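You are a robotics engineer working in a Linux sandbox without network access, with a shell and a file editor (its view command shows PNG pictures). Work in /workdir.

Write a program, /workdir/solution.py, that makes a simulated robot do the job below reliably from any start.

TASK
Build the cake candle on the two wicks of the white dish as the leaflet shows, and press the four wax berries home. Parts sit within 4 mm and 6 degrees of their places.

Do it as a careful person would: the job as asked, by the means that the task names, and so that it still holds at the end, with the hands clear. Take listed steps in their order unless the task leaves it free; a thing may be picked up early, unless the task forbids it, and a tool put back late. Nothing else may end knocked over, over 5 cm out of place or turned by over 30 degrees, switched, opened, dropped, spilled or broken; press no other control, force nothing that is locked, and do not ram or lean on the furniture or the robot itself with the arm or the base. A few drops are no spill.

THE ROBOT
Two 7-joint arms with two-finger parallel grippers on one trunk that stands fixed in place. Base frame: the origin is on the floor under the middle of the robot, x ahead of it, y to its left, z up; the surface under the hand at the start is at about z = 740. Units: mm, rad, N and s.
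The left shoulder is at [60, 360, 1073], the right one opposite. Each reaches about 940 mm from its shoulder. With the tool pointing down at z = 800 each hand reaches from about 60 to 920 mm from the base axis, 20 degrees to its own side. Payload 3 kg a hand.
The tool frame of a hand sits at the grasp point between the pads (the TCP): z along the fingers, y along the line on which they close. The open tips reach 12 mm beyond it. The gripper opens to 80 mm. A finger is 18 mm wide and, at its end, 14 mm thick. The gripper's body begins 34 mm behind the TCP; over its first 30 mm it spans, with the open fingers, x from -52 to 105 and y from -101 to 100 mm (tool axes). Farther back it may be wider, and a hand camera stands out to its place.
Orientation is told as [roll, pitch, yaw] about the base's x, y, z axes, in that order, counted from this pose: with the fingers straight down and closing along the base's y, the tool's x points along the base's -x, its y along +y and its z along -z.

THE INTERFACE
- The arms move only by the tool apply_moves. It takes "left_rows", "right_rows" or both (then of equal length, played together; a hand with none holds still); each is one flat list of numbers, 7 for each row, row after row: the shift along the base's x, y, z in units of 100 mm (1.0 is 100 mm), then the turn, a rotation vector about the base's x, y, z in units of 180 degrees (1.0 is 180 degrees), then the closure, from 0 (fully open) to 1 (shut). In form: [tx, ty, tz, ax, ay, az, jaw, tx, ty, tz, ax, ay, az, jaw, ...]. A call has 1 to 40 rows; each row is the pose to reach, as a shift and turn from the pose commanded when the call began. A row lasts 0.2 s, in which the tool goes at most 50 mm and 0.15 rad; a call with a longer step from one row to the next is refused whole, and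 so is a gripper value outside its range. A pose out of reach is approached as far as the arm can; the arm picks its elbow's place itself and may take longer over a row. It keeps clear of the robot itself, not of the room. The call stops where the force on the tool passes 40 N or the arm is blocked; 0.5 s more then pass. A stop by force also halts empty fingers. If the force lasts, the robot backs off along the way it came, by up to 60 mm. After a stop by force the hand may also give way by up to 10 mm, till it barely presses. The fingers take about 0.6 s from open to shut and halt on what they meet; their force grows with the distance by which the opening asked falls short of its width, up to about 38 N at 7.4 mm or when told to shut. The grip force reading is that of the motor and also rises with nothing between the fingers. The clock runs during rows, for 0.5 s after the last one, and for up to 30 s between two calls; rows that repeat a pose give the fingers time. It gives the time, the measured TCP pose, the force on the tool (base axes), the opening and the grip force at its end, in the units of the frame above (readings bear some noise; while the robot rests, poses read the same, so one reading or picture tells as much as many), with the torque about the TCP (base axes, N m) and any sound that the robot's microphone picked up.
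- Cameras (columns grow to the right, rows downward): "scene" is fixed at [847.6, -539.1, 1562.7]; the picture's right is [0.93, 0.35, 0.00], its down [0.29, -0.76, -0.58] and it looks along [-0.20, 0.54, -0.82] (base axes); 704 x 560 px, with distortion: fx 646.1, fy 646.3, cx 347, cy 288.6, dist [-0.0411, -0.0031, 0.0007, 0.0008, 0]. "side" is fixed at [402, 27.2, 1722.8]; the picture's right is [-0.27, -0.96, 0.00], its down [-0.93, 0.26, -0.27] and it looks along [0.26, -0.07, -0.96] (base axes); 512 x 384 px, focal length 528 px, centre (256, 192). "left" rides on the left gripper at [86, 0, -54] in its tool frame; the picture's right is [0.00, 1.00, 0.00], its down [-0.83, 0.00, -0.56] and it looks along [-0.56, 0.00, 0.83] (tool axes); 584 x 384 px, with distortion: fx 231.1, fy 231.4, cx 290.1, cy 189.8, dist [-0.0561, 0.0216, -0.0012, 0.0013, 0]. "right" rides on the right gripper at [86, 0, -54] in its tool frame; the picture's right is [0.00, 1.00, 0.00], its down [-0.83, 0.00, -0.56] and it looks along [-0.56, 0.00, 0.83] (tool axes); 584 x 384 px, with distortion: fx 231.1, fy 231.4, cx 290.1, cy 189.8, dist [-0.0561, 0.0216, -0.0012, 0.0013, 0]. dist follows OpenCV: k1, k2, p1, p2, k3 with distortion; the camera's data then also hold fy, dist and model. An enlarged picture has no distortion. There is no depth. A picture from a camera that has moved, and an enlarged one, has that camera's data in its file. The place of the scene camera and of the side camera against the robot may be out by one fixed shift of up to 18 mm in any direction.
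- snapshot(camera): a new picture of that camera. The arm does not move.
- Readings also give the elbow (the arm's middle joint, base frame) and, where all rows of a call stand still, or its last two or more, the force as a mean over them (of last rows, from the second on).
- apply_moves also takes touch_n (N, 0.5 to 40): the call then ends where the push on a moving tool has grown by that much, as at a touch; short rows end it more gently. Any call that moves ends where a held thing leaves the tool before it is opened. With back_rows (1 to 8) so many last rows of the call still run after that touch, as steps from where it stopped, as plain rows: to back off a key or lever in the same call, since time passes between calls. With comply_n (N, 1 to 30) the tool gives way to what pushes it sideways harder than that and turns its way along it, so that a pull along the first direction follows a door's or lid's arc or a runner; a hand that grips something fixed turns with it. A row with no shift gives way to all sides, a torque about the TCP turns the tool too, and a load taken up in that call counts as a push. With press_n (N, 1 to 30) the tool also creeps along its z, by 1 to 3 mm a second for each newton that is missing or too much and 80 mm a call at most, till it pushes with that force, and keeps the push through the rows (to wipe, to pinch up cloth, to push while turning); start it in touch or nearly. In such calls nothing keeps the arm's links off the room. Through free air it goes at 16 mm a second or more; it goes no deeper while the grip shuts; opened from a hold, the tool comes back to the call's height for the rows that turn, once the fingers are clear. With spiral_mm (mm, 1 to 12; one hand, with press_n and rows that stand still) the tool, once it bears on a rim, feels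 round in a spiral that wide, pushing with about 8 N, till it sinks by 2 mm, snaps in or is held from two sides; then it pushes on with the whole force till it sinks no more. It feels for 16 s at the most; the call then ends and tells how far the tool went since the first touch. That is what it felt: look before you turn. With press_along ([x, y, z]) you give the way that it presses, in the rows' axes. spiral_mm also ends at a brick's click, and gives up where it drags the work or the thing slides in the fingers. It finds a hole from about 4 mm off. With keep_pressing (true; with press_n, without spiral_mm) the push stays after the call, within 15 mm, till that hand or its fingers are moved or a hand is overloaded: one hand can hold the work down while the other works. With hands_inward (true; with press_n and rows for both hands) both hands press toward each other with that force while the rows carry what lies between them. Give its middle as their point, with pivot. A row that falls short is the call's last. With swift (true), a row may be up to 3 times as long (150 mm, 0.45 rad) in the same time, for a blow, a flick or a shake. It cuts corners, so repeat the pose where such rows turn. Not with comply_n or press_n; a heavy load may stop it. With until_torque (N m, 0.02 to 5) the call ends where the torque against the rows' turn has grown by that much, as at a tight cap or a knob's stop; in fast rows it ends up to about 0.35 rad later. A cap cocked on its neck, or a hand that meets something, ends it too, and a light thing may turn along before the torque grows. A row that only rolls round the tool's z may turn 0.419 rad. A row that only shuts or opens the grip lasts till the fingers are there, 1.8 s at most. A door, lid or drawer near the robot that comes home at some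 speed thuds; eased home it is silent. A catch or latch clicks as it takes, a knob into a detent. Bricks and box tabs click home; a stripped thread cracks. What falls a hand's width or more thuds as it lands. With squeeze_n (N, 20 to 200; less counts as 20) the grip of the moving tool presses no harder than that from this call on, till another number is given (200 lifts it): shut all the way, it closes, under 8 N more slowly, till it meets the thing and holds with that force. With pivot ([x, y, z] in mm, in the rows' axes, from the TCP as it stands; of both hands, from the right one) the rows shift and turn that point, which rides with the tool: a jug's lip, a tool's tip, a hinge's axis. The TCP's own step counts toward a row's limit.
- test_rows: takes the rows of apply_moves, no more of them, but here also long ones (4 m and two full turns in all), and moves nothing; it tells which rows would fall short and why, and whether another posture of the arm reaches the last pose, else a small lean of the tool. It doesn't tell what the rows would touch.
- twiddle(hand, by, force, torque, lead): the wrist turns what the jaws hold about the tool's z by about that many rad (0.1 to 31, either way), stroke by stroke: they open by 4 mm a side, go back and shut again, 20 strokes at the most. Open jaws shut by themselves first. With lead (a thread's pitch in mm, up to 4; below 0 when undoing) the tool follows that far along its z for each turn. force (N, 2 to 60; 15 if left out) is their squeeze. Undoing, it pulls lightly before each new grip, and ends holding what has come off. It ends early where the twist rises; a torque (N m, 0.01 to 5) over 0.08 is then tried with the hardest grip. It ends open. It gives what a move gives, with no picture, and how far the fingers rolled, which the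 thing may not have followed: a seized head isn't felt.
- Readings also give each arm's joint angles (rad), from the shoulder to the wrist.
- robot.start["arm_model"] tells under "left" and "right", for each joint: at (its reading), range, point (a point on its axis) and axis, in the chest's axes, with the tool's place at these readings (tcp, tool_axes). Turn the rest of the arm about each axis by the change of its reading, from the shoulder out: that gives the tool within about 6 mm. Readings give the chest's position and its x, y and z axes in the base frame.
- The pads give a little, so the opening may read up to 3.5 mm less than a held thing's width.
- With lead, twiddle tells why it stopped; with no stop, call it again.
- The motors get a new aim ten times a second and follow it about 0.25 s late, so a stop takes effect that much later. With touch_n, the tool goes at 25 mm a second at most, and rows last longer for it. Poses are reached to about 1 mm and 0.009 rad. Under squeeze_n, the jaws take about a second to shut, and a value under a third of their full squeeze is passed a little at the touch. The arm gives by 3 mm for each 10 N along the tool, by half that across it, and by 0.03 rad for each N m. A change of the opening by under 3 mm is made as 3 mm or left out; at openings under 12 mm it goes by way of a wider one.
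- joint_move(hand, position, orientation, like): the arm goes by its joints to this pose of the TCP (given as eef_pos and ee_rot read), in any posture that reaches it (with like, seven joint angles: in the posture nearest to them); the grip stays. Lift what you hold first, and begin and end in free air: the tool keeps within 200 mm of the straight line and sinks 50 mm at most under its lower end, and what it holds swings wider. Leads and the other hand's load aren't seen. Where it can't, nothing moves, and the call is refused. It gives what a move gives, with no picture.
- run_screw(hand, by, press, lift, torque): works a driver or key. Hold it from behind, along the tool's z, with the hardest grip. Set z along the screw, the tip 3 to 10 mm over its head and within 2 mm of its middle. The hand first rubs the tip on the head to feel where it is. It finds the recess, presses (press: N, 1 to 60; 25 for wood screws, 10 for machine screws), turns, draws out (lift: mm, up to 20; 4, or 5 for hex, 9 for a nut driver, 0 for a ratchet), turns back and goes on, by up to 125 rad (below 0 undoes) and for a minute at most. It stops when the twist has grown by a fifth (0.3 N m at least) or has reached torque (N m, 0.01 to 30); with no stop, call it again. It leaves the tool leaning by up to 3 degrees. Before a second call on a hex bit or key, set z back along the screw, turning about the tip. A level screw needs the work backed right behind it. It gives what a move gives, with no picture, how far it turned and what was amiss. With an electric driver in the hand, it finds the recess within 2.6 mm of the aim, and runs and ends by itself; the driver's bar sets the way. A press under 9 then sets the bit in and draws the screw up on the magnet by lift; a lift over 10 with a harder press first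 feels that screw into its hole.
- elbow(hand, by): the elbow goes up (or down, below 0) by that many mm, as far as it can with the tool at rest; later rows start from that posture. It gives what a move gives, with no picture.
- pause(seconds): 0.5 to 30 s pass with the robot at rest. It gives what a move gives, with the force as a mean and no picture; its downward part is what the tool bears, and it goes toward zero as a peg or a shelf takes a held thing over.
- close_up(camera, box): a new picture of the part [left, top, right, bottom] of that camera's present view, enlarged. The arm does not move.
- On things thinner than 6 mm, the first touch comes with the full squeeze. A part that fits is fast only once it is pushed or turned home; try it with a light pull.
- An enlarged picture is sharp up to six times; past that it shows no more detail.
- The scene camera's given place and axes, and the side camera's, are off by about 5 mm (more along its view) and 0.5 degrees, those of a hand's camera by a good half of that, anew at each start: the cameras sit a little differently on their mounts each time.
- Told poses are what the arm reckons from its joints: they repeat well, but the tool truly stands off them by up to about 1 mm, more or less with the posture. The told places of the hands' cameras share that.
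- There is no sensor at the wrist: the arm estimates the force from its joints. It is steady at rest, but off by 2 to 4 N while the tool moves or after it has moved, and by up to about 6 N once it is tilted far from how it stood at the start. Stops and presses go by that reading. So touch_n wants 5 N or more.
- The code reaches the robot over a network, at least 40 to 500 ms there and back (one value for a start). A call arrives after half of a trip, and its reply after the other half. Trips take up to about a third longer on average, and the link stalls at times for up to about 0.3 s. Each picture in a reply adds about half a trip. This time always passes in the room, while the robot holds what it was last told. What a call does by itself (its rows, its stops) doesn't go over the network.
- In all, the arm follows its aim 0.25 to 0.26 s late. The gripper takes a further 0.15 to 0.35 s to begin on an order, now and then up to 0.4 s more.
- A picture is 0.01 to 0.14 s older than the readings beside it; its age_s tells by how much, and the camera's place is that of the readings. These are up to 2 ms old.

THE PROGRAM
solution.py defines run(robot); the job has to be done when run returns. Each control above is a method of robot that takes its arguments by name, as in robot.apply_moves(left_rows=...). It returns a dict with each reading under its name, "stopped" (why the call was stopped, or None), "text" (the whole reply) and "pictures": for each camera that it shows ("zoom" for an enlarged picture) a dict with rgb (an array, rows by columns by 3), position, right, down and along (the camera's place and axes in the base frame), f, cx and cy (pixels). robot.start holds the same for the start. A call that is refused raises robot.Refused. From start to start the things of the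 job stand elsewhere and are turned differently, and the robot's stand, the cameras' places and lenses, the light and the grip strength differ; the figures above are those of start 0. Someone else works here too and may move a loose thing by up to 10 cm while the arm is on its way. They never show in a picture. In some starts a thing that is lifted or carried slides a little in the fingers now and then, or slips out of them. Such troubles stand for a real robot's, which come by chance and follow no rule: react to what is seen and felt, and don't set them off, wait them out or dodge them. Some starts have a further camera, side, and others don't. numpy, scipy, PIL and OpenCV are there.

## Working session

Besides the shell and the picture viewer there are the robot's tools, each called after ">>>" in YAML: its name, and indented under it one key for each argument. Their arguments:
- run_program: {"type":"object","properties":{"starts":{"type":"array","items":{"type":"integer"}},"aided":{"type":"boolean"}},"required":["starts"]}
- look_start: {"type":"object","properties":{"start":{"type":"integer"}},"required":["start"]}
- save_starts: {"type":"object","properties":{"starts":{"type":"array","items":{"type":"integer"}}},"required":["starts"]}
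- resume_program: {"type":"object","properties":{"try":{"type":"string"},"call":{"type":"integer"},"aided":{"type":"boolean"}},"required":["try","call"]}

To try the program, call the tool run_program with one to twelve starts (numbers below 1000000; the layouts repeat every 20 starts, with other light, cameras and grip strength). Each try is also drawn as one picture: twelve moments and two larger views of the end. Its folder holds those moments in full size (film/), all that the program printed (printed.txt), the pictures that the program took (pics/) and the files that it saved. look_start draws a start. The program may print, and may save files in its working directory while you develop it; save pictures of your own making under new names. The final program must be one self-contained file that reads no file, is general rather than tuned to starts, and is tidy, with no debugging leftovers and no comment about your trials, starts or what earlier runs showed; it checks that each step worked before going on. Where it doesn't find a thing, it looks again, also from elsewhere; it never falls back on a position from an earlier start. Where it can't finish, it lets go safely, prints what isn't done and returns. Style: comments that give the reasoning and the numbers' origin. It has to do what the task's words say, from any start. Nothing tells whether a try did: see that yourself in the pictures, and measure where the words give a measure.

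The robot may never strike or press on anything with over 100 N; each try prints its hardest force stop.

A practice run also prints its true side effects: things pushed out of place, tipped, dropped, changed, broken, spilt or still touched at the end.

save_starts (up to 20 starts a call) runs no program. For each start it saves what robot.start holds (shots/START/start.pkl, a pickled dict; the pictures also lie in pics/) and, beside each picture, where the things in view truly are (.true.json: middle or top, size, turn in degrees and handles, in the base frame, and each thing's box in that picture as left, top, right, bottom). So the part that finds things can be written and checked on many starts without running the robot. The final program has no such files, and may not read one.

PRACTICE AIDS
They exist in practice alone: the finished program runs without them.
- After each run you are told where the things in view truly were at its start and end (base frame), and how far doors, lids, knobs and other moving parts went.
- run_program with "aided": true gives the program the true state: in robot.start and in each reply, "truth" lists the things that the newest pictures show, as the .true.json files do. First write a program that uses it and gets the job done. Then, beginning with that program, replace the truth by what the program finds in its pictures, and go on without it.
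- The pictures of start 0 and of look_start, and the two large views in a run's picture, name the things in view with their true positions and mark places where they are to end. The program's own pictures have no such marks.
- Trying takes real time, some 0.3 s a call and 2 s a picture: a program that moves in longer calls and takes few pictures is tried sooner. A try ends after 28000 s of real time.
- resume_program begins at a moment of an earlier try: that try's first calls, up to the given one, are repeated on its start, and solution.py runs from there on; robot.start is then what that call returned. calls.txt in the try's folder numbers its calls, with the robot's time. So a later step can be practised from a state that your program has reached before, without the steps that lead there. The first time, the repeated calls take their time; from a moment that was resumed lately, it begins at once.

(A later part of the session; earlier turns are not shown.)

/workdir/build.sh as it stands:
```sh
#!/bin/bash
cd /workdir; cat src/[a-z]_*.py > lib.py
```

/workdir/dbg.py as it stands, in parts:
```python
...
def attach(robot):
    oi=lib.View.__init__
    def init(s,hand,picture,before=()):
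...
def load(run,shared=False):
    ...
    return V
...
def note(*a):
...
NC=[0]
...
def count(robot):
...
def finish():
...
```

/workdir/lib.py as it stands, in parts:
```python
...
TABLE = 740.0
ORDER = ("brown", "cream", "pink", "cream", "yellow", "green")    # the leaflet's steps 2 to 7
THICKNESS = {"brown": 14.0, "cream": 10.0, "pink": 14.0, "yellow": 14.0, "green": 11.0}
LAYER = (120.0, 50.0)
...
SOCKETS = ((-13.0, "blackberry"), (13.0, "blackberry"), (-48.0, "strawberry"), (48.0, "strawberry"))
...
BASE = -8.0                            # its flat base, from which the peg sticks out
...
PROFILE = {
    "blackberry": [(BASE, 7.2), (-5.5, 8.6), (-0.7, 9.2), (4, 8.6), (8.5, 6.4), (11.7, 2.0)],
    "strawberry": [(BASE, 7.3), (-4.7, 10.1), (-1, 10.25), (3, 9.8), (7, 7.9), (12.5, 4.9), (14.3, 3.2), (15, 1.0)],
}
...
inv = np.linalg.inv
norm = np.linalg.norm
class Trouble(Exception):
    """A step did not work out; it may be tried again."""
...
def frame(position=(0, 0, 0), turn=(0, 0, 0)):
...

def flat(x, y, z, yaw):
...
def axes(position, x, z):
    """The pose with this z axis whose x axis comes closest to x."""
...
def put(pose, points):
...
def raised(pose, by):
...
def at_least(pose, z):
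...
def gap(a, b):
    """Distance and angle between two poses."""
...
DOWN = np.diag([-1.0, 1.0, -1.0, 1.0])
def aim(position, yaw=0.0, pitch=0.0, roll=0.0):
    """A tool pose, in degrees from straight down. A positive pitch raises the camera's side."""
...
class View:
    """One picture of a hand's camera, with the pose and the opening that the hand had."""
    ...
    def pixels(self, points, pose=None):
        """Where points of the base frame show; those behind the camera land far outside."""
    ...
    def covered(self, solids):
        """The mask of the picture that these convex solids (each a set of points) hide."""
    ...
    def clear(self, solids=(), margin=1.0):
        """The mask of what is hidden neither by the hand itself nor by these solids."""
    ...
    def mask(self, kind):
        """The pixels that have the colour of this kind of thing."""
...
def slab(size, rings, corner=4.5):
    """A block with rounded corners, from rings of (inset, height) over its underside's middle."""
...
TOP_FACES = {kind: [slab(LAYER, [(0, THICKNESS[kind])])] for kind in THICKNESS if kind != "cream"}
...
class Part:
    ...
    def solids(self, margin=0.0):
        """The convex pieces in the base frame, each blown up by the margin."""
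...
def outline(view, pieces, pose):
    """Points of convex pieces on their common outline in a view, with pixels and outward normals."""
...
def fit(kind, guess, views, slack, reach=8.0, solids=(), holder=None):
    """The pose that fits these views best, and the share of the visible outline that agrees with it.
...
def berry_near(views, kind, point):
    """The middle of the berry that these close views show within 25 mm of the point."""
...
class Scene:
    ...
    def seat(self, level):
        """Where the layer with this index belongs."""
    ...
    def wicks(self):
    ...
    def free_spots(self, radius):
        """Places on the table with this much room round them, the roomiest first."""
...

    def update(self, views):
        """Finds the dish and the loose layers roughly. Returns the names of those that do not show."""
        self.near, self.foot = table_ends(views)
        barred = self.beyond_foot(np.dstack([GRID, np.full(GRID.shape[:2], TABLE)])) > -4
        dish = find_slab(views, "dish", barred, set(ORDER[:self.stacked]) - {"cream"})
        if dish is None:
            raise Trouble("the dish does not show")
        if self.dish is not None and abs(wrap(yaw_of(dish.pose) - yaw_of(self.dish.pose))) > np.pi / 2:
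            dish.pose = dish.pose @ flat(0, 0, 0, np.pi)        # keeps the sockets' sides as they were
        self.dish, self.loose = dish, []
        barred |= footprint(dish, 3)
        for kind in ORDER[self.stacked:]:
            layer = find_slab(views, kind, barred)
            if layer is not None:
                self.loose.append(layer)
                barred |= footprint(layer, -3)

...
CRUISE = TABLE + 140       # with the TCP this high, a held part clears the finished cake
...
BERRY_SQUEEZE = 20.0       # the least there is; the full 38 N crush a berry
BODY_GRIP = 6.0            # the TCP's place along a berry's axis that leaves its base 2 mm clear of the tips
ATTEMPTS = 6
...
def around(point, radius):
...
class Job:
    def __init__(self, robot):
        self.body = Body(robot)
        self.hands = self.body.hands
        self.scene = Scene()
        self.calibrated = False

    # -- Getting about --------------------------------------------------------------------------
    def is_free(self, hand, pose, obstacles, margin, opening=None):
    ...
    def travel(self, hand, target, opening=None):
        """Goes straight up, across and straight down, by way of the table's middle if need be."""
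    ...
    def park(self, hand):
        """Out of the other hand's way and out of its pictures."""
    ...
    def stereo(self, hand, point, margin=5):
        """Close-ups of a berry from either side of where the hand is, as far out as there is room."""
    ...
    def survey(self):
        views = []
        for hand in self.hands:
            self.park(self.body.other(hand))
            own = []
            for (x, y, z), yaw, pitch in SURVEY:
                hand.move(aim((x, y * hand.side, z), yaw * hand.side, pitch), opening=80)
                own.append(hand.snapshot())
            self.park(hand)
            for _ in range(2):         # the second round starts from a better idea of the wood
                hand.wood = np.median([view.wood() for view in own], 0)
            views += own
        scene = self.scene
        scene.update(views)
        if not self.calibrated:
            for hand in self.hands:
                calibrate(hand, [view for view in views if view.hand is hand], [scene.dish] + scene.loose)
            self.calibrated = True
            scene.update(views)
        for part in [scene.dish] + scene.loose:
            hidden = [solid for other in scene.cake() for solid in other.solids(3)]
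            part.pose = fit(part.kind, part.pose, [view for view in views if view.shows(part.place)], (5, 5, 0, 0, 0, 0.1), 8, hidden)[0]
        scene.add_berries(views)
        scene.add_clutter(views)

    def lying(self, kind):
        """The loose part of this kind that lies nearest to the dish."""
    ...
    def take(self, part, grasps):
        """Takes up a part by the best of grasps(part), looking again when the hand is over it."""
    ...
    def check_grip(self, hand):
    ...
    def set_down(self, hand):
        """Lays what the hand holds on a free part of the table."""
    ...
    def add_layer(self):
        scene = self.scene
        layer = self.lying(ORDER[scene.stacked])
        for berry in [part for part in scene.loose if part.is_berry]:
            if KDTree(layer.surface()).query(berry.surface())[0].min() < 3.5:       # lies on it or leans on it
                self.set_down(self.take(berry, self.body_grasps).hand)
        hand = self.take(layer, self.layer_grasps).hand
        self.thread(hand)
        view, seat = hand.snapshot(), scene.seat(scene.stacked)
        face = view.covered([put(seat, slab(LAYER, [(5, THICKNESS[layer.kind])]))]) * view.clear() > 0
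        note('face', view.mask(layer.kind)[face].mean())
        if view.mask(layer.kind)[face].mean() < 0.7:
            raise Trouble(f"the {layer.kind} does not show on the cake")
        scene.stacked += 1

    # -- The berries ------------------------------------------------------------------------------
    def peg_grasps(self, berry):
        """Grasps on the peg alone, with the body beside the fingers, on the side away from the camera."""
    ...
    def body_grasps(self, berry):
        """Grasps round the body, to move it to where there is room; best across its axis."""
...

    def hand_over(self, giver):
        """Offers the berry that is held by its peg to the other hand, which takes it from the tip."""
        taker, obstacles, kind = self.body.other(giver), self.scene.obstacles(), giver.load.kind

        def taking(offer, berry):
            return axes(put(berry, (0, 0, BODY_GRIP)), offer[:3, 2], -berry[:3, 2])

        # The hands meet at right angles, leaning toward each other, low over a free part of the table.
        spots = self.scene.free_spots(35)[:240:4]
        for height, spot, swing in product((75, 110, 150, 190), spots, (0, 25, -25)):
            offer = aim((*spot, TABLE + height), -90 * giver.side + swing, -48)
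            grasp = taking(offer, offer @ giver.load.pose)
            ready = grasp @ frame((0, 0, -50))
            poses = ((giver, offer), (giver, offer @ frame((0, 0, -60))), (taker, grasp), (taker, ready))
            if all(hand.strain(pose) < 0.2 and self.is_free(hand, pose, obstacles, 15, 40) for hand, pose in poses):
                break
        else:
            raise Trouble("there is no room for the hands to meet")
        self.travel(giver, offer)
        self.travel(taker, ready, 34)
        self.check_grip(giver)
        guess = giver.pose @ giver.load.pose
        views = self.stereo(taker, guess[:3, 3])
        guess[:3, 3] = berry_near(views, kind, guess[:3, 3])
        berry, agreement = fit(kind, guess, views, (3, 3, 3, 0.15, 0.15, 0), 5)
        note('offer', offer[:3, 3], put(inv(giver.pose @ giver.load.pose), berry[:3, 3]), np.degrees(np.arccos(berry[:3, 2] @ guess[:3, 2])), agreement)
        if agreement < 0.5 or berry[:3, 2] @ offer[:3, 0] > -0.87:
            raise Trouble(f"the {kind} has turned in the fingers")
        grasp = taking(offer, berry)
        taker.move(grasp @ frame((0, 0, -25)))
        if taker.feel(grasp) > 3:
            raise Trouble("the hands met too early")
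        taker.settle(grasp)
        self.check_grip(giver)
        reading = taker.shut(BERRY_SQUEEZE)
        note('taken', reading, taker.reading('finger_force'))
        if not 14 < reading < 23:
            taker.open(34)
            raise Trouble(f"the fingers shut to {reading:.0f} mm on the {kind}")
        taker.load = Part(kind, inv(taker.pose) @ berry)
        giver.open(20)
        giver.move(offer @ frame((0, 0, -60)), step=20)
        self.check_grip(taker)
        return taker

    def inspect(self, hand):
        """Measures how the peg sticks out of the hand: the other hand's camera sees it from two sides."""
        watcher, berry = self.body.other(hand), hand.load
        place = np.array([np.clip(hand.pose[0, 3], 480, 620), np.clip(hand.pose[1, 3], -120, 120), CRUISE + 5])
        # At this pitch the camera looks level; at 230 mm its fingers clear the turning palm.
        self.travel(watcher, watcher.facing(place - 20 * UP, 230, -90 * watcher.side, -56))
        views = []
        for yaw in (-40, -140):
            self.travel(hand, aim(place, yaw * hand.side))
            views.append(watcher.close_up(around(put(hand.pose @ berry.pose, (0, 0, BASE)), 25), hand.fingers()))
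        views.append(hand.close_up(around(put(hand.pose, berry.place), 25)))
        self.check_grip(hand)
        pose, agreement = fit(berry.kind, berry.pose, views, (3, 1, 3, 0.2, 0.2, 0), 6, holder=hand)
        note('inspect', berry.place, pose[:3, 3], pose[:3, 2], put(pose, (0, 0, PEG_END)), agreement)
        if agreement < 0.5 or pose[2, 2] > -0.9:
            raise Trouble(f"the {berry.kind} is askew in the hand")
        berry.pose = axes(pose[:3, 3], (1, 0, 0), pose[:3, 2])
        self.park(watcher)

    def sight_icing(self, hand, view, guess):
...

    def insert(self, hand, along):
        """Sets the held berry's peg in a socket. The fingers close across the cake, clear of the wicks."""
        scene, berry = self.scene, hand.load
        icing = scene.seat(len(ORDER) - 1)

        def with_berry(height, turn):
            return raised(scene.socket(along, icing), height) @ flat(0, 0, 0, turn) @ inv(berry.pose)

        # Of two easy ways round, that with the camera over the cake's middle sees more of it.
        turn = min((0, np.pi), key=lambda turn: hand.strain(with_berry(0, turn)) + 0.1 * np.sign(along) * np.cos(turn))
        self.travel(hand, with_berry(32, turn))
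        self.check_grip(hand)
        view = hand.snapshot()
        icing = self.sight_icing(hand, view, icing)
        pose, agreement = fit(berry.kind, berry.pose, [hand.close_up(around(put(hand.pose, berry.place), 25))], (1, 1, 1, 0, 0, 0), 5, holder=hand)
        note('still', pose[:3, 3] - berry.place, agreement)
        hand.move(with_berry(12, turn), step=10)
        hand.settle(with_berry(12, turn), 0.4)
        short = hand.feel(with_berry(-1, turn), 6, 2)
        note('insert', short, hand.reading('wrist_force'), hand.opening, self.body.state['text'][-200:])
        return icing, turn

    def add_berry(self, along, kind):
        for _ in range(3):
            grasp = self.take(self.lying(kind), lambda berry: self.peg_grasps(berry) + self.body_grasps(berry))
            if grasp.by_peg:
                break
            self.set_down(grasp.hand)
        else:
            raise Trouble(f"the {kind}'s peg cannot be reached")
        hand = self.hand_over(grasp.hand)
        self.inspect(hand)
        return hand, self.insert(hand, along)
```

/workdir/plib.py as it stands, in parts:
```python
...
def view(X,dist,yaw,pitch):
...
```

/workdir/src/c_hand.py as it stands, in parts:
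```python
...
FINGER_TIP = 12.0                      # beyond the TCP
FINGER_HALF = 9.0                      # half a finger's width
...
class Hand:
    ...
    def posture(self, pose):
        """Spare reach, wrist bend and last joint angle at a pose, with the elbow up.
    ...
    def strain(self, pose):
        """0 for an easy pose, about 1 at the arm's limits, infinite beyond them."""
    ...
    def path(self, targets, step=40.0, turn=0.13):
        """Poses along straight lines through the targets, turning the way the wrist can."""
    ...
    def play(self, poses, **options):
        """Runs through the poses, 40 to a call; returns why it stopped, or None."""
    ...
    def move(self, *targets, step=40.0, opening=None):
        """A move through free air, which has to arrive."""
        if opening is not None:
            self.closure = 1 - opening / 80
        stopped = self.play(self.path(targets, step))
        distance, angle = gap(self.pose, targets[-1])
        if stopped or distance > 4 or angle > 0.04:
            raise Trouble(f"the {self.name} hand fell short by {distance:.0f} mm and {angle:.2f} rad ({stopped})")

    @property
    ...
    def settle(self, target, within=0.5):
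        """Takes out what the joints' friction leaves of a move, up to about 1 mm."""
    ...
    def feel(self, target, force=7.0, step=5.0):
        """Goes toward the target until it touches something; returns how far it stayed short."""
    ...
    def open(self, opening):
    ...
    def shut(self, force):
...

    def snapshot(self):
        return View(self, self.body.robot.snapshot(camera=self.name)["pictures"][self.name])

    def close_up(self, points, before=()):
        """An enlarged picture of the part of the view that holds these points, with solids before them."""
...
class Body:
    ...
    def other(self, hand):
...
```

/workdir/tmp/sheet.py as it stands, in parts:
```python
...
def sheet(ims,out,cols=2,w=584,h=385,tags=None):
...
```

```bash
cd /workdir; python - <<'EOF'
import re
p='src/g_job.py'; s=open(p).read()
a=s.index('    def hand_over(self, giver):'); b=s.index('    def inspect(self, hand):')
s=s[:a]+'''    def hand_over(self, giver):
        """Stands the berry up in the giver's fingers, and the other hand takes its body from above.

        Two grips at once add up to more than the wax bears. So the giver first slackens its grip,
        till the berry's base rests on the sides of its fingers with the peg hanging between them.
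        """
        taker, obstacles, berry = self.body.other(giver), self.scene.obstacles(), giver.load
        peg = put(berry.pose, (0, 0, BASE - 3))
        standing = axes((BASE - FINGER_HALF, 0, peg[2]), (0, 0, 1), (-1, 0, 0))      # in the giver's frame

        def taking(pose):
            return pose @ frame((0, 0, BODY_GRIP)) @ frame(turn=(np.pi, 0, 0))

        # The giver's fingers point up a little, so that the berry leans away from their tips.
        spots = self.scene.free_spots(35)[:240:4]
        for height, spot, swing in product((135, 165, 200), spots, (20, 40, 0)):
            offer = aim((*spot, TABLE + height), (swing - 90) * giver.side, -97)
            away, ready = offer @ frame((0, 0, -60)), taking(offer @ standing) @ frame((0, 0, -45))
            poses = ((giver, offer), (giver, away), (taker, taking(offer @ standing)), (taker, ready))
            if all(hand.strain(pose) < 0.2 and self.is_free(hand, pose, obstacles, 15, 40) for hand, pose in poses):
                break
        else:
            raise Trouble("there is no room for the hands to meet")
        self.travel(giver, offer)
        self.travel(taker, ready, 34)
        self.check_grip(giver)

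        def sighted(guess):
            views = self.stereo(taker, guess[:3, 3])
            guess = frame(berry_near(views, berry.kind, guess[:3, 3]) - guess[:3, 3]) @ guess
            pose, agreement = fit(berry.kind, guess, views, (3, 3, 3, 0.15, 0.15, 0), 5)
            note('offer', offer[:3, 3], put(inv(giver.pose), pose[:3, 3]), put(inv(giver.pose), pose[:3, 3] + pose[:3, 2]) - put(inv(giver.pose), pose[:3, 3]), agreement)
            return pose, agreement

        sighted(giver.pose @ berry.pose)
        giver.open(8)
        note('slack', giver.opening)
        pose, agreement = sighted(giver.pose @ standing)
        if agreement < 0.5 or pose[2, 2] < 0.9:
            raise Trouble(f"the {berry.kind} does not stand up")
        pose = frame(pose[:3, 3] - put(giver.pose, standing[:3, 3])) @ giver.pose @ standing
        grasp = taking(pose)
        taker.move(grasp @ frame((0, 0, -25)))
        if taker.feel(grasp) > 3:
            raise Trouble("the hands met too early")
        taker.settle(grasp)
        reading = taker.shut(BERRY_SQUEEZE)
        note('taken', reading, taker.reading('finger_force'))
        if not 14 < reading < 23:
            taker.open(34)
            raise Trouble(f"the fingers shut to {reading:.0f} mm on the {berry.kind}")
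        taker.load = Part(berry.kind, inv(taker.pose) @ pose)
        giver.open(20)
        giver.move(away, step=20)
        self.check_grip(taker)
        return taker

'''+s[b:]
a=s.index('    def insert(self, hand, along):')
s=s[:a]+'''    def insert(self, hand, along):
        """Sets the held berry's peg in a socket. The fingers close across the cake, clear of the wicks."""
        scene, berry = self.scene, hand.load
        icing = scene.seat(len(ORDER) - 1)

        def with_berry(height, turn, aside=(0, 0)):
            return scene.socket(along, icing) @ flat(*aside, height, turn) @ inv(berry.pose)

        for offsets in ([(0, 0)], [(0, 0)], [(0, 0), (2, 0), (-2, 0), (0, 2), (0, -2)]):
            self.inspect(hand)
            # Of two easy ways round, that with the camera over the cake's middle sees more of it.
            turn = min((0, np.pi), key=lambda turn: hand.strain(with_berry(0, turn)) + 0.1 * np.sign(along) * np.cos(turn))
            self.travel(hand, with_berry(32, turn))
            self.check_grip(hand)
            icing = self.sight_icing(hand, hand.snapshot(), icing)
            for aside in offsets:
                hand.move(with_berry(16, turn, aside), step=10)
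                hand.settle(with_berry(16, turn, aside), 0.4)
                # The peg runs in freely but for its last 1.2 mm; beside the socket it stops 8.8 mm short.
                short = hand.feel(with_berry(1, turn, aside), 6, 1.5)
                note('insert', short, hand.reading('wrist_force'), hand.opening)
                self.check_grip(hand)
                if short < 3:
                    hand.open(28)
                    hand.move(raised(hand.pose, 45), step=15)
                    return
                hand.move(raised(hand.pose, 10), step=10)
        raise Trouble(f"the {berry.kind}'s peg does not find its socket")

    def press_home(self, along, kind):
        """Presses on the standing berry's tip with the shut fingers, harder and harder till it snaps in."""
        scene = self.scene
        icing = scene.seat(len(ORDER) - 1)

        def over(height, turn):
            return scene.socket(along, icing) @ flat(0, 0, PROFILE[kind][-1][0] + FINGER_TIP + height, turn) @ DOWN

        hand, turn = min(product(self.hands, (0, np.pi)), key=lambda way: way[0].strain(over(0, way[1])) + 0.2 * gap(way[0].pose, over(0, way[1]))[1] + gap(way[0].pose, over(0, way[1]))[0] / 1000)
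        self.park(self.body.other(hand))
        self.travel(hand, over(22, turn), 40)
        icing = self.sight_icing(hand, hand.snapshot(), icing)
        socket = scene.socket(along, icing)
        pose, agreement = fit(kind, socket, [hand.close_up(around(socket[:3, 3], 25))], (2, 2, 1, 0.05, 0.05, 0), 5)
        note('stands', put(inv(socket), pose[:3, 3]), agreement)
        hand.shut(BERRY_SQUEEZE)
        hand.move(over(8, turn), step=10)
        short = hand.feel(over(-3, turn), 5, 1)
        note('touch', short, hand.pose[:3, 3], hand.reading('wrist_force'))
        for force in range(8, 31, 2):
            hand.play([hand.pose] * 4, press_n=force)
            note('press', force, hand.pose[:3, 3], hand.reading('wrist_force'))
            if "snap" in self.body.state["text"]:
                note('keys', {k: v for k, v in self.body.state.items() if 'snap' in str(v) and k != 'text'})
                break
        hand.move(over(40, turn), step=15)
        scene.seated.append((along, kind))

    def add_berry(self, along, kind):
        for _ in range(3):
            grasp = self.take(self.lying(kind), lambda berry: self.peg_grasps(berry) + self.body_grasps(berry))
            if grasp.by_peg:
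                break
            self.set_down(grasp.hand)
        else:
            raise Trouble(f"the {kind}'s peg cannot be reached")
        self.insert(self.hand_over(grasp.hand), along)
        self.press_home(along, kind)
'''
open(p,'w').write(s)
p='src/c_hand.py'; s=open(p).read()
s=s.replace('''        stopped = self.play(self.path(targets, step))
        distance, angle = gap(self.pose, targets[-1])
''','''        stopped = self.play(self.path(targets, step))
        if not stopped and gap(self.pose, targets[-1])[0] > 2.5:     # a move out of a touch first unbends the arm
            stopped = self.play(self.path(targets[-1:], step))
        distance, angle = gap(self.pose, targets[-1])
''')
open(p,'w').write(s)
EOF
cat >> dbg.py <<'EOF'
def checkpoints(names=('add_layer','add_berry','hand_over','insert','press_home','thread')):
    "saves the job's state as each step begins"
    for n in names:
        def wrap(f,n):
            def g(job,*a,**k):
                r=job.body.robot; job.body.robot=None
                st=job.body.state; job.body.state={k:v for k,v in st.items() if k!='pictures'}
                pickle.dump(job,open(f'state_{NC[0]}.pkl','wb')); job.body.robot=r; job.body.state=st
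                note('>>',n,*[getattr(x,'name',x) for x in a])
                return f(job,*a,**k)
            return g
        setattr(lib.Job,n,wrap(getattr(lib.Job,n),n))
def restore(robot,run,call):
    job=pickle.load(open(f'/workdir/runs/{run}/state_{call}.pkl','rb')); job.body.robot=robot; NC[0]=call
    return job
EOF
cat > solution.py <<'EOF'
import sys; sys.path.insert(0,'/workdir')
from lib import *
import dbg, pickle
def run(robot):
    dbg.attach(robot); dbg.count(robot); dbg.checkpoints(); job=Job(robot)
    try:
        job.survey()
        while job.scene.stacked<6: job.add_layer()
        for e in SOCKETS: job.add_berry(*e)
    finally: dbg.finish()
EOF
./build.sh; python - <<'EOF'
import sys; sys.path.insert(0,'/workdir')
from lib import *
class H(Hand):
    def __init__(s,side): s.side=side; s.shoulder=s.SHOULDER*(1,side,1)
h=H(1)
for x,y in ((450,0),(550,0),(650,0),(550,-150),(550,150),(700,150)):
    print(x,y,[(sw,np.round(h.posture(aim((x,y,885),sw-90,-97)),2).tolist()) for sw in (-20,0,20,40,60)])
EOF
```

```text
450 0 [(-20, [240.96, 1.69, -2.8]), (0, [300.96, 1.61, -2.93]), (20, [350.22, 1.6, -3.05]), (40, [378.18, 1.63, -3.12]), (60, [373.67, 1.62, -3.18])]
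550 0 [(-20, [159.85, 1.72, -2.63]), (0, [220.8, 1.57, -2.78]), (20, [270.27, 1.5, -2.93]), (40, [301.3, 1.48, -3.06]), (60, [306.24, 1.48, -3.18])]
650 0 [(-20, [77.29, 1.74, -2.43]), (0, [138.47, 1.54, -2.61]), (20, [187.34, 1.41, -2.79]), (40, [218.4, 1.34, -2.97]), (60, [227.58, 1.32, -3.16])]
550 -150 [(-20, [110.12, 1.58, -2.53]), (0, [162.13, 1.42, -2.72]), (20, [197.34, 1.32, -2.91]), (40, [211.74, 1.29, -3.1]), (60, [205.5, 1.3, -3.3])]
550 150 [(-20, [175.42, 1.84, -2.68]), (0, [240.7, 1.69, -2.8]), (20, [300.45, 1.61, -2.93]), (40, [349.21, 1.6, -3.05]), (60, [376.29, 1.62, -3.12])]
700 150 [(-20, [47.62, 1.92, -2.35]), (0, [113.23, 1.67, -2.53]), (20, [171.51, 1.5, -2.7]), (40, [215.9, 1.4, -2.87]), (60, [240.84, 1.36, -3.04])]
```

>>> run_program:
  starts: [4]

```text
start 4: the program crashed; ended at 111 s after 76 calls; force stops 0; side effects: none; picture: runs/019_start4/film.png
truly, at the start (base frame, mm): wicked cake dish middle [647.0, -22.0, 787.0], turned -91.0 degrees; brown wax sponge middle [771.0, 161.0, 747.0], turned -90.0 degrees; wax cream layer middle [521.0, -148.0, 745.0], turned -8.0 degrees; pink wax sponge middle [544.0, -253.0, 747.0], turned -27.0 degrees; wax cream layer middle [547.0, 174.0, 745.0], turned -85.0 degrees; yellow wax sponge middle [465.0, -7.0, 747.0], turned -63.0 degrees; green wax icing middle [708.0, -201.0, 746.0], turned -177.0 degrees; wax strawberry middle [561.0, 60.0, 750.0], turned 103.0 degrees; wax blackberry middle [634.0, 103.0, 749.0], turned 118.0 degrees; wax blackberry middle [432.0, -126.0, 749.0], turned -75.0 degrees; wax strawberry middle [684.0, -139.0, 750.0], turned 4.0 degrees; red tape gun middle [603.0, 326.0, 769.0], turned 0.0 degrees; brown carton right wall middle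 [570.0, 505.0, 744.0], turned to 2.0 degrees (shut 90.0, open 0.0); brown carton right bottom flap middle [490.0, 505.0, 744.0], turned to -0.0 degrees (shut 90.0, open 0.0); brown carton right top flap middle [650.0, 505.0, 744.0], turned to -0.0 degrees (shut 90.0, open 0.0); brown carton back wall middle [570.0, 535.0, 750.0], turned to 178.0 degrees (shut 90.0, open 0.0)
truly, at the end (base frame, mm): wicked cake dish middle [648.0, -22.0, 787.0], turned -91.0 degrees; brown wax sponge middle [648.0, -21.0, 756.0], turned -90.0 degrees; wax cream layer middle [648.0, -23.0, 768.0], turned 90.0 degrees; pink wax sponge middle [535.0, -197.0, 747.0], turned -26.0 degrees; wax cream layer middle [547.0, 174.0, 745.0], turned -85.0 degrees; yellow wax sponge middle [465.0, -7.0, 747.0], turned -63.0 degrees; green wax icing middle [708.0, -201.0, 746.0], turned -177.0 degrees; wax strawberry middle [561.0, 60.0, 750.0], turned 103.0 degrees; wax blackberry middle [634.0, 103.0, 749.0], turned 118.0 degrees; wax blackberry middle [432.0, -126.0, 749.0], turned -75.0 degrees; wax strawberry middle [684.0, -139.0, 750.0], turned 4.0 degrees; unwicked tin middle [620.0, -408.0, 753.0], turned -90.0 degrees; unwicked tin middle [712.0, -408.0, 753.0], turned -90.0 degrees; unwicked tin middle [620.0, -500.0, 753.0], turned -90.0 degrees; unwicked tin middle [712.0, -500.0, 753.0], turned -90.0 degrees; wick bar middle [817.0, -388.0, 745.0], turned 0.0 degrees
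truly, parts that move: brown carton right wall turns from 90 (shut) to 0 (open) degrees: 2 at the start, 2 to 2 on the way, 2 at the end; brown carton right bottom flap turns from 90 (shut) to 0 (open) degrees: -0 at the start, -0 to -0 on the way, -0 at the end; brown carton right top flap turns from 90 (shut) to 0 (open) degrees: -0 at the start, -0 to -0 on the way, -0 at the end; brown carton back wall turns from 90 (shut) to 0 (open) degrees: 178 at the start, 178 to 178 on the way, 178 at the end; brown carton back bottom flap turns from 90 (shut) to 0 (open) degrees: 0 at the start, 0 to 0 on the way, 0 at the end
Traceback (most recent call last):
  File "solution.py", line 8, in run
    while job.scene.stacked<6: job.add_layer()
                               ~~~~~~~~~~~~~^^
  File "/workdir/dbg.py", line 52, in g
    return f(job,*a,**k)
  File "/workdir/lib.py", line 1210, in add_layer
    hand = self.take(layer, self.layer_grasps).hand
           ~~~~~~~~~^^^^^^^^^^^^^^^^^^^^^^^^^^
  File "/workdir/lib.py", line 1068, in take
    self.measure(hand, part)
    ~~~~~~~~~~~~^^^^^^^^^^^^
  File "/workdir/lib.py", line 1058, in measure
    raise Trouble(f"the {part.kind} is not where it was")
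lib.Trouble: the pink is not where it was
```

```bash
cd /workdir; python - <<'EOF'
p='src/g_job.py'; s=open(p).read()
s=s.replace('''                hand.move(aim((x, y * hand.side, z), yaw * hand.side, pitch), opening=80)
                own.append(hand.snapshot())
''','''                hand.move(aim((x, y * hand.side, z), yaw * hand.side, pitch), opening=None if hand.load else 80)
                own.append(hand.snapshot([put(hand.pose, solid) for solid in hand.load.solids(4)] if hand.load else []))
''')
s=s.replace('''        view, seat = hand.snapshot(), scene.seat(scene.stacked)
        face = view.covered([put(seat, slab(LAYER, [(5, THICKNESS[layer.kind])]))]) * view.clear() > 0
        note('face', view.mask(layer.kind)[face].mean())
        if view.mask(layer.kind)[face].mean() < 0.7:
            raise Trouble(f"the {layer.kind} does not show on the cake")
        scene.stacked += 1
''','''        if not scene.has_grown([hand.snapshot()]):
            raise Trouble(f"the {layer.kind} does not show on the cake")
        scene.stacked += 1
''')
s+='''
    # -- The whole --------------------------------------------------------------------------------
    def clear_hands(self):
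        """Lifts both hands out of whatever they were at, the upper one first, and parks them."""
        for hand in sorted(self.hands, key=lambda hand: -hand.pose[2, 3]):
            if not hand.holding:
                hand.load = None
            hand.play(hand.path([at_least(hand.pose, CRUISE)], 15))
            self.park(hand)

    def start_afresh(self):
        """Looks at the whole table and lays down what the hands still hold."""
        self.clear_hands()
        self.survey()
        for hand in self.hands:
            if hand.load is not None:
                self.set_down(hand)
                self.survey()

    def achieve(self, is_done, step):
        """Takes the step till its goal is reached, starting afresh after each trouble."""
        for _ in range(ATTEMPTS):
            try:
                if not self.up_to_date:
                    self.start_afresh()
                    self.up_to_date = True
                if not is_done():
                    step()
                return True
            except Trouble as trouble:
                print(f"Starting afresh: {trouble}.")
                note('TROUBLE', trouble)
                self.up_to_date = False
        return False

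    def work(self):
        scene = self.scene
        for level in range(len(ORDER)):
            if not self.achieve(lambda: scene.stacked > level, self.add_layer):
                break
        else:
            for entry in SOCKETS:
                self.achieve(lambda: entry in scene.seated, lambda: self.add_berry(*entry))
        self.clear_hands()
        print(scene.stacked, scene.seated)
'''
s=s.replace('''        self.calibrated = False

''','''        self.calibrated = self.up_to_date = False

''')
s=s.replace('''    def add_berry(self, along, kind):
        for _ in range(3):
''','''    def add_berry(self, along, kind):
        socket = self.scene.socket(along)
        for berry in self.scene.loose:
            if berry.kind == kind and norm(berry.place - socket[:3, 3]) < 6:        # from an earlier attempt
                self.scene.loose.remove(berry)
                return self.press_home(along, kind)
        for _ in range(3):
''')
s=s.replace('''        sighted(giver.pose @ berry.pose)
        giver.open(8)
        note('slack', giver.opening)
        pose, agreement = sighted(giver.pose @ standing)
''','''        sighted(giver.pose @ berry.pose)
        giver.open(8)
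        note('slack', giver.opening)
        pose, agreement = sighted(giver.pose @ standing)
''')
open(p,'w').write(s)
p='src/c_hand.py'; s=open(p).read()
s=s.replace('''    def snapshot(self):
        return View(self, self.body.robot.snapshot(camera=self.name)["pictures"][self.name])
''','''    def snapshot(self, before=()):
        return View(self, self.body.robot.snapshot(camera=self.name)["pictures"][self.name], before)
''')
open(p,'w').write(s)
p='src/f_scene.py'; s=open(p).read()
s=s.replace('''    def update(self, views):
        """Finds the dish and the loose layers roughly. Returns the names of those that do not show."""
''','''    def has_grown(self, views):
        """Whether the next layer's colour shows where its top face belongs."""
        if self.stacked == len(ORDER):
            return False
        kind = ORDER[self.stacked]
        face = put(self.seat(self.stacked), slab(LAYER, [(5, THICKNESS[kind])]))
        shown = np.concatenate([view.mask(kind)[view.covered([face]) * view.clear() > 0] for view in views])
        note('face', kind, shown.mean())
        return np.count_nonzero(shown) > 0.7 * len(shown)

    def update(self, views):
        """Finds the dish and the loose layers roughly."""
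''')
s=s.replace('''set(ORDER[:self.stacked]) - {"cream"})''','''set(ORDER[:self.stacked + self.begun]) - {"cream"})''').replace("self.stacked + self.begun","self.stacked + (self.dish is not None)")
s=s.replace('''        self.dish, self.loose = dish, []
''','''        self.dish, self.loose = dish, []
        self.stacked += self.has_grown(views)                   # one that slid home by itself
''')
open(p,'w').write(s)
EOF
cat > solution.py <<'EOF'
import sys; sys.path.insert(0,'/workdir')
from lib import *
import dbg
def run(robot):
    dbg.attach(robot); dbg.count(robot); dbg.checkpoints(); job=Job(robot)
    try: job.work()
    finally: dbg.finish()
EOF
./build.sh
```

```text
(no output)
```

>>> run_program:
  starts: [4]

```text
start 4: the program ran to its end; ended at 1316 s after 858 calls; force stops 0; side effects: cc berry1 is still touched; picture: runs/020_start4/film.png
truly, at the start (base frame, mm): wicked cake dish middle [647.0, -22.0, 787.0], turned -91.0 degrees; brown wax sponge middle [771.0, 161.0, 747.0], turned -90.0 degrees; wax cream layer middle [521.0, -148.0, 745.0], turned -8.0 degrees; pink wax sponge middle [544.0, -253.0, 747.0], turned -27.0 degrees; wax cream layer middle [547.0, 174.0, 745.0], turned -85.0 degrees; yellow wax sponge middle [465.0, -7.0, 747.0], turned -63.0 degrees; green wax icing middle [708.0, -201.0, 746.0], turned -177.0 degrees; wax strawberry middle [561.0, 60.0, 750.0], turned 103.0 degrees; wax blackberry middle [634.0, 103.0, 749.0], turned 118.0 degrees; wax blackberry middle [432.0, -126.0, 749.0], turned -75.0 degrees; wax strawberry middle [684.0, -139.0, 750.0], turned 4.0 degrees; red tape gun middle [603.0, 326.0, 769.0], turned 0.0 degrees; brown carton right wall middle [570.0, 505.0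, 744.0], turned to 2.0 degrees (shut 90.0, open 0.0); brown carton right bottom flap middle [490.0, 505.0, 744.0], turned to -0.0 degrees (shut 90.0, open 0.0); brown carton right top flap middle [650.0, 505.0, 744.0], turned to -0.0 degrees (shut 90.0, open 0.0); brown carton back wall middle [570.0, 535.0, 750.0], turned to 178.0 degrees (shut 90.0, open 0.0)
truly, at the end (base frame, mm): wicked cake dish middle [647.0, -22.0, 787.0], turned -91.0 degrees; brown wax sponge middle [647.0, -21.0, 756.0], turned -90.0 degrees; wax cream layer middle [647.0, -22.0, 768.0], turned 90.0 degrees; pink wax sponge middle [647.0, -21.0, 780.0], turned -91.0 degrees; wax cream layer middle [647.0, -20.0, 792.0], turned -91.0 degrees; yellow wax sponge middle [646.0, -21.0, 804.0], turned -91.0 degrees; green wax icing middle [646.0, -22.0, 816.0], turned 89.0 degrees; wax strawberry middle [561.0, 60.0, 750.0], turned 103.0 degrees; wax blackberry middle [479.0, -420.0, 1041.0], turned -13.0 degrees; wax blackberry middle [432.0, -126.0, 749.0], turned -75.0 degrees; wax strawberry middle [684.0, -139.0, 750.0], turned 4.0 degrees; brown carton right bottom flap middle [490.0, 505.0, 744.0], turned to -0.0 degrees (shut 90.0, open 0.0); brown carton back bottom flap middle [486.0, 535.0, 750.0], turned to 0.0 degrees (shut 90.0, open 0.0); brown carton right wall middle [570.0, 505.0, 744.0], turned to 2.0 degrees (shut 90.0, open 0.0); red tape gun middle [603.0, 326.0, 769.0], turned 0.0 degrees; unwicked tin middle [620.0, -408.0, 753.0], turned -90.0 degrees
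truly, parts that move: brown carton right wall turns from 90 (shut) to 0 (open) degrees: 2 at the start, 2 to 2 on the way, 2 at the end; brown carton right bottom flap turns from 90 (shut) to 0 (open) degrees: -0 at the start, -0 to -0 on the way, -0 at the end; brown carton right top flap turns from 90 (shut) to 0 (open) degrees: -0 at the start, -0 to -0 on the way, -0 at the end; brown carton back wall turns from 90 (shut) to 0 (open) degrees: 178 at the start, 178 to 178 on the way, 178 at the end; brown carton back bottom flap turns from 90 (shut) to 0 (open) degrees: 0 at the start, 0 to 0 on the way, 0 at the end
Starting afresh: the blackberry's peg does not find its socket.
Starting afresh: the dish does not show.
Starting afresh: the dish does not show.
Starting afresh: the dish does not show.
Starting afresh: the dish does not show.
Starting afresh: the dish does not show.
Starting afresh: the dish does not show.
Starting afresh: the dish does not show.
Starting afresh: the dish does not show.
Starting afresh: the dish does not show.
Starting afresh: the dish does not show.
Starting afresh: the dish does not show.
Starting afresh: the dish does not show.
Starting afresh: the dish does not show.
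Starting afresh: the dish does not show.
Starting afresh: the dish does not show.
Starting afresh: the dish does not show.
Starting afresh: the dish does not show.
Starting afresh: the dish does not show.
Starting afresh: the dish does not show.
Starting afresh: the dish does not show.
Starting afresh: the dish does not show.
Starting afresh: the dish does not show.
Starting afresh: the dish does not show.
6 []
```

```bash
cd /workdir; grep -n "add_berry" runs/020_start4/notes.txt | head -2; sed -n '/add_berry/,$p' runs/020_start4/notes.txt | head -50
```

```text
57:29 c165 >> add_berry -13.0 blackberry
29 c165 >> add_berry -13.0 blackberry
31 c177 measure blackberry [635.1 101.5 750.2] [2.03 0.00] 87.4 0.80
31 c178 grasp left 0.03 True [625.7 118.7 754.3] [0.00 -2.57 0.00] [28.5 1.94]
31 c184 shut 4.30 19.7
31 c185 >> hand_over left
33 c196 offer [480.0 0.00 905.0] [-20.2 -0.47 6.77] [-1.00 -0.01 0.06] 0.76
33 c197 slack 8.30
35 c202 offer [480.0 0.00 905.0] [-16.9 0.34 5.39] [-1.00 -0.01 0.07] 0.86
35 c205 taken 16.6 18.6
35 c207 >> insert right -13.0
38 c219 inspect [-0.06 -0.45 6.09] [0.89 0.04 6.26] [0.01 0.00 -1.00] [0.68 0.04 23.1] 0.79
39 c226 icing [645.9 -25.0 811.2] [3.05 0.00] 0.91
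39 c231 insert 6.01 [-0.40 -0.90 0.80] 16.9
42 c244 inspect [0.89 0.04 6.26] [0.76 0.07 6.29] [0.03 0.02 -1.00] [0.24 -0.30 23.1] 0.77
43 c251 icing [645.6 -26.0 811.4] [1.11 0.00] 0.91
43 c256 insert 7.42 [1.10 0.50 -0.80] 16.9
46 c269 inspect [0.76 0.07 6.29] [0.87 0.06 6.29] [0.04 0.02 -1.00] [0.22 -0.25 23.1] 0.76
47 c276 icing [645.9 -26.5 811.5] [0.55 0.00] 0.89
47 c281 insert 7.27 [-0.30 0.00 -0.20] 16.9
47 c287 insert 5.87 [0.40 0.60 1.70] 16.9
47 c292 insert 7.46 [0.50 0.40 1.60] 16.9
47 c297 insert 7.15 [0.30 1.30 0.40] 16.9
47 c300 insert 7.35 [-1.00 -0.60 0.50] 16.9
47 c301 TROUBLE the blackberry's peg does not find its socket
57 c328 TROUBLE the dish does not show
67 c352 TROUBLE the dish does not show
77 c376 TROUBLE the dish does not show
87 c400 TROUBLE the dish does not show
97 c424 TROUBLE the dish does not show
107 c448 TROUBLE the dish does not show
117 c472 TROUBLE the dish does not show
127 c496 TROUBLE the dish does not show
137 c520 TROUBLE the dish does not show
147 c544 TROUBLE the dish does not show
157 c568 TROUBLE the dish does not show
167 c592 TROUBLE the dish does not show
177 c616 TROUBLE the dish does not show
187 c640 TROUBLE the dish does not show
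197 c664 TROUBLE the dish does not show
207 c688 TROUBLE the dish does not show
217 c712 TROUBLE the dish does not show
227 c736 TROUBLE the dish does not show
237 c760 TROUBLE the dish does not show
247 c784 TROUBLE the dish does not show
257 c808 TROUBLE the dish does not show
267 c832 TROUBLE the dish does not show
277 c856 TROUBLE the dish does not show
```

```bash
cd /workdir; cat tmp/sheet.py tmp/c3.py; python tmp/sheet.py runs/020_start4 4 400 "[32,33,34,35,36,37,38,39]"
```

```text
import pickle,sys,cv2,numpy as np,glob
def sheet(ims,out,cols=2,w=584,h=385,tags=None):
    P=[]
    for k,i in enumerate(ims):
        s=min(w/i.shape[1],h/i.shape[0]); i=cv2.resize(i,None,fx=s,fy=s,interpolation=cv2.INTER_AREA if s<1 else cv2.INTER_CUBIC)
        o=np.zeros((h,w,3),np.uint8); i=i[:h,:w]; o[:i.shape[0],:i.shape[1]]=i
        if tags: cv2.putText(o,tags[k],(3,14),0,.5,(255,255,0),1)
        P.append(o)
    while len(P)%cols: P.append(P[0]*0)
    cv2.imwrite(out,np.vstack([np.hstack(P[k:k+cols]) for k in range(0,len(P),cols)])[:,:,::-1])
if __name__=='__main__':
    L=pickle.load(open(sys.argv[1]+'/log.pkl','rb')); cols=int(sys.argv[2]); w=int(sys.argv[3])
    idx=eval(sys.argv[4]) if len(sys.argv)>4 else range(len(L))
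    sheet([L[i]['rgb'] for i in idx],'/workdir/tmp/s.png',cols,w,int(w*385/584),[f"{i} {L[i]['tag']}" for i in idx])
from c2 import *
from sheet import sheet
def draw(v,parts,z=2,trace=None):
    im=cv2.resize(v.rgb,None,fx=z,fy=z,interpolation=cv2.INTER_CUBIC)
    for p in parts:
        if not v.shows(p.place): continue
        for q in outline(v,TOP_FACES.get(p.kind,SHAPES[p.kind]),p.pose)[1]: cv2.circle(im,tuple(np.round((q+.5)*z-.5).astype(int)),0,(255,0,0),-1)
        if trace:
            t=Trace(v,likeness(v,p.kind),p.kind,p.pose,trace)
            for q in t.pixels: cv2.circle(im,tuple(np.round((q+.5)*z-.5).astype(int)),0,(0,0,255),-1)
    return im
if __name__=='__main__':
    V,H=prep('011_start0'); h=H[0]
    P=parts(0); T=parts(0); W=[v for v in V if v.hand is h and v.tag in('survey','dish')]
    calibrate(h,W,P)
    for p,q in zip(P,T): print(p.kind,p.place-q.place,[(len(t.points),round(float(np.median(t.misfit(p.pose))),2)) for t in[Trace(v,likeness(v,p.kind),p.kind,p.pose,2) for v in W if v.shows(p.place)] if len(t.points)])
    sheet([draw(W[i],P,2,2) for i in(0,2,6,8)],'/workdir/tmp/s.png',2,900,592)
```

View /workdir/tmp/s.png

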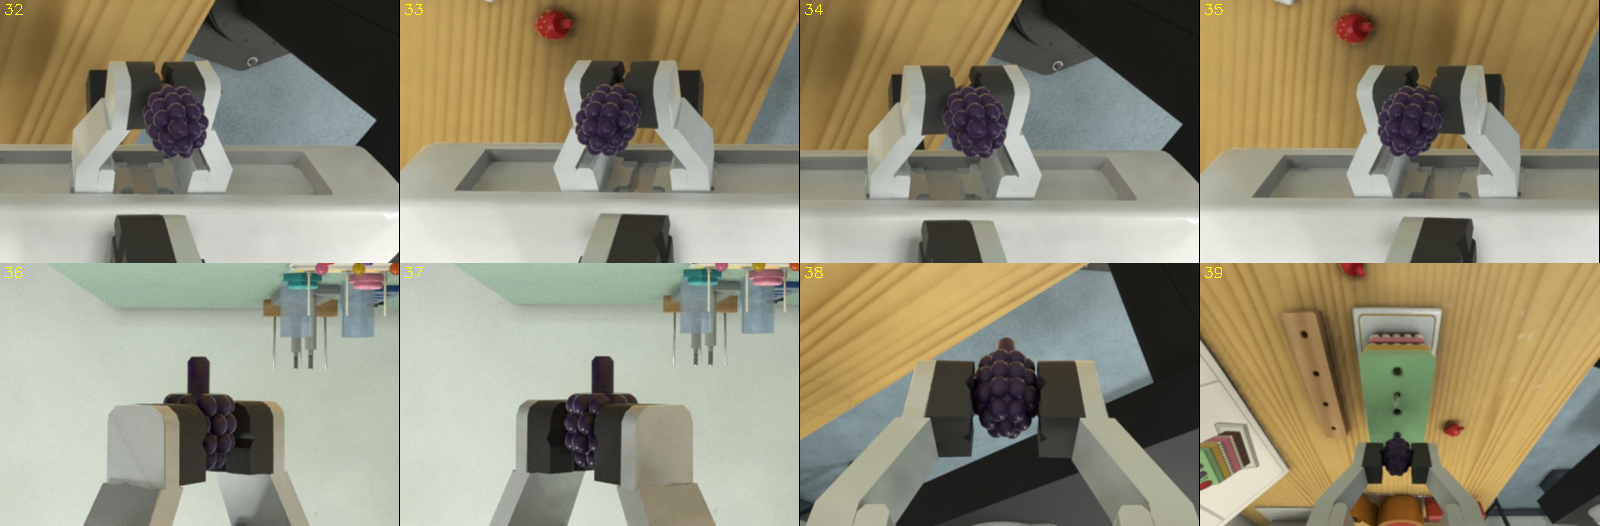

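```bash
cd /workdir; cat > tmp/d1.py <<'EOF'
import sys; sys.path.insert(0,'/workdir'); sys.path.insert(0,'/workdir/tmp')
from lib import *
import dbg
from sheet import sheet
V=dbg.load('020_start4')
ims=[]
for i in (39,43,47):
    v=V[i]; im=cv2.resize(v.rgb,None,fx=5,fy=5,interpolation=cv2.INTER_CUBIC)
    P=flat(646.3,-21.7,810.5,np.radians(89))
    for a in (-48,-30,-13,13,30,48):
        q=v.pixels(put(P,(a,0,11))); cv2.circle(im,tuple(np.round((q+.5)*5-.5).astype(int)),2,(255,0,0),-1)
    for q in outline(v,TOP_FACES['green'],P)[1]: cv2.circle(im,tuple(np.round((q+.5)*5-.5).astype(int)),1,(255,0,0),-1)
    ims.append(im[400:1500,1100:1800]); print(v.eye)
sheet(ims,'tmp/s.png',3,520,820)
EOF
python tmp/d1.py; cp tmp/s.png tmp/s1.png; python tmp/sheet.py runs/020_start4 4 400 "range(48,58)"
```

```text
[ 644.9500826  -115.90992731  919.90334063]
[ 645.58738399 -119.05232041  921.57304162]
[ 645.69764465 -119.19044455  921.34134922]
```

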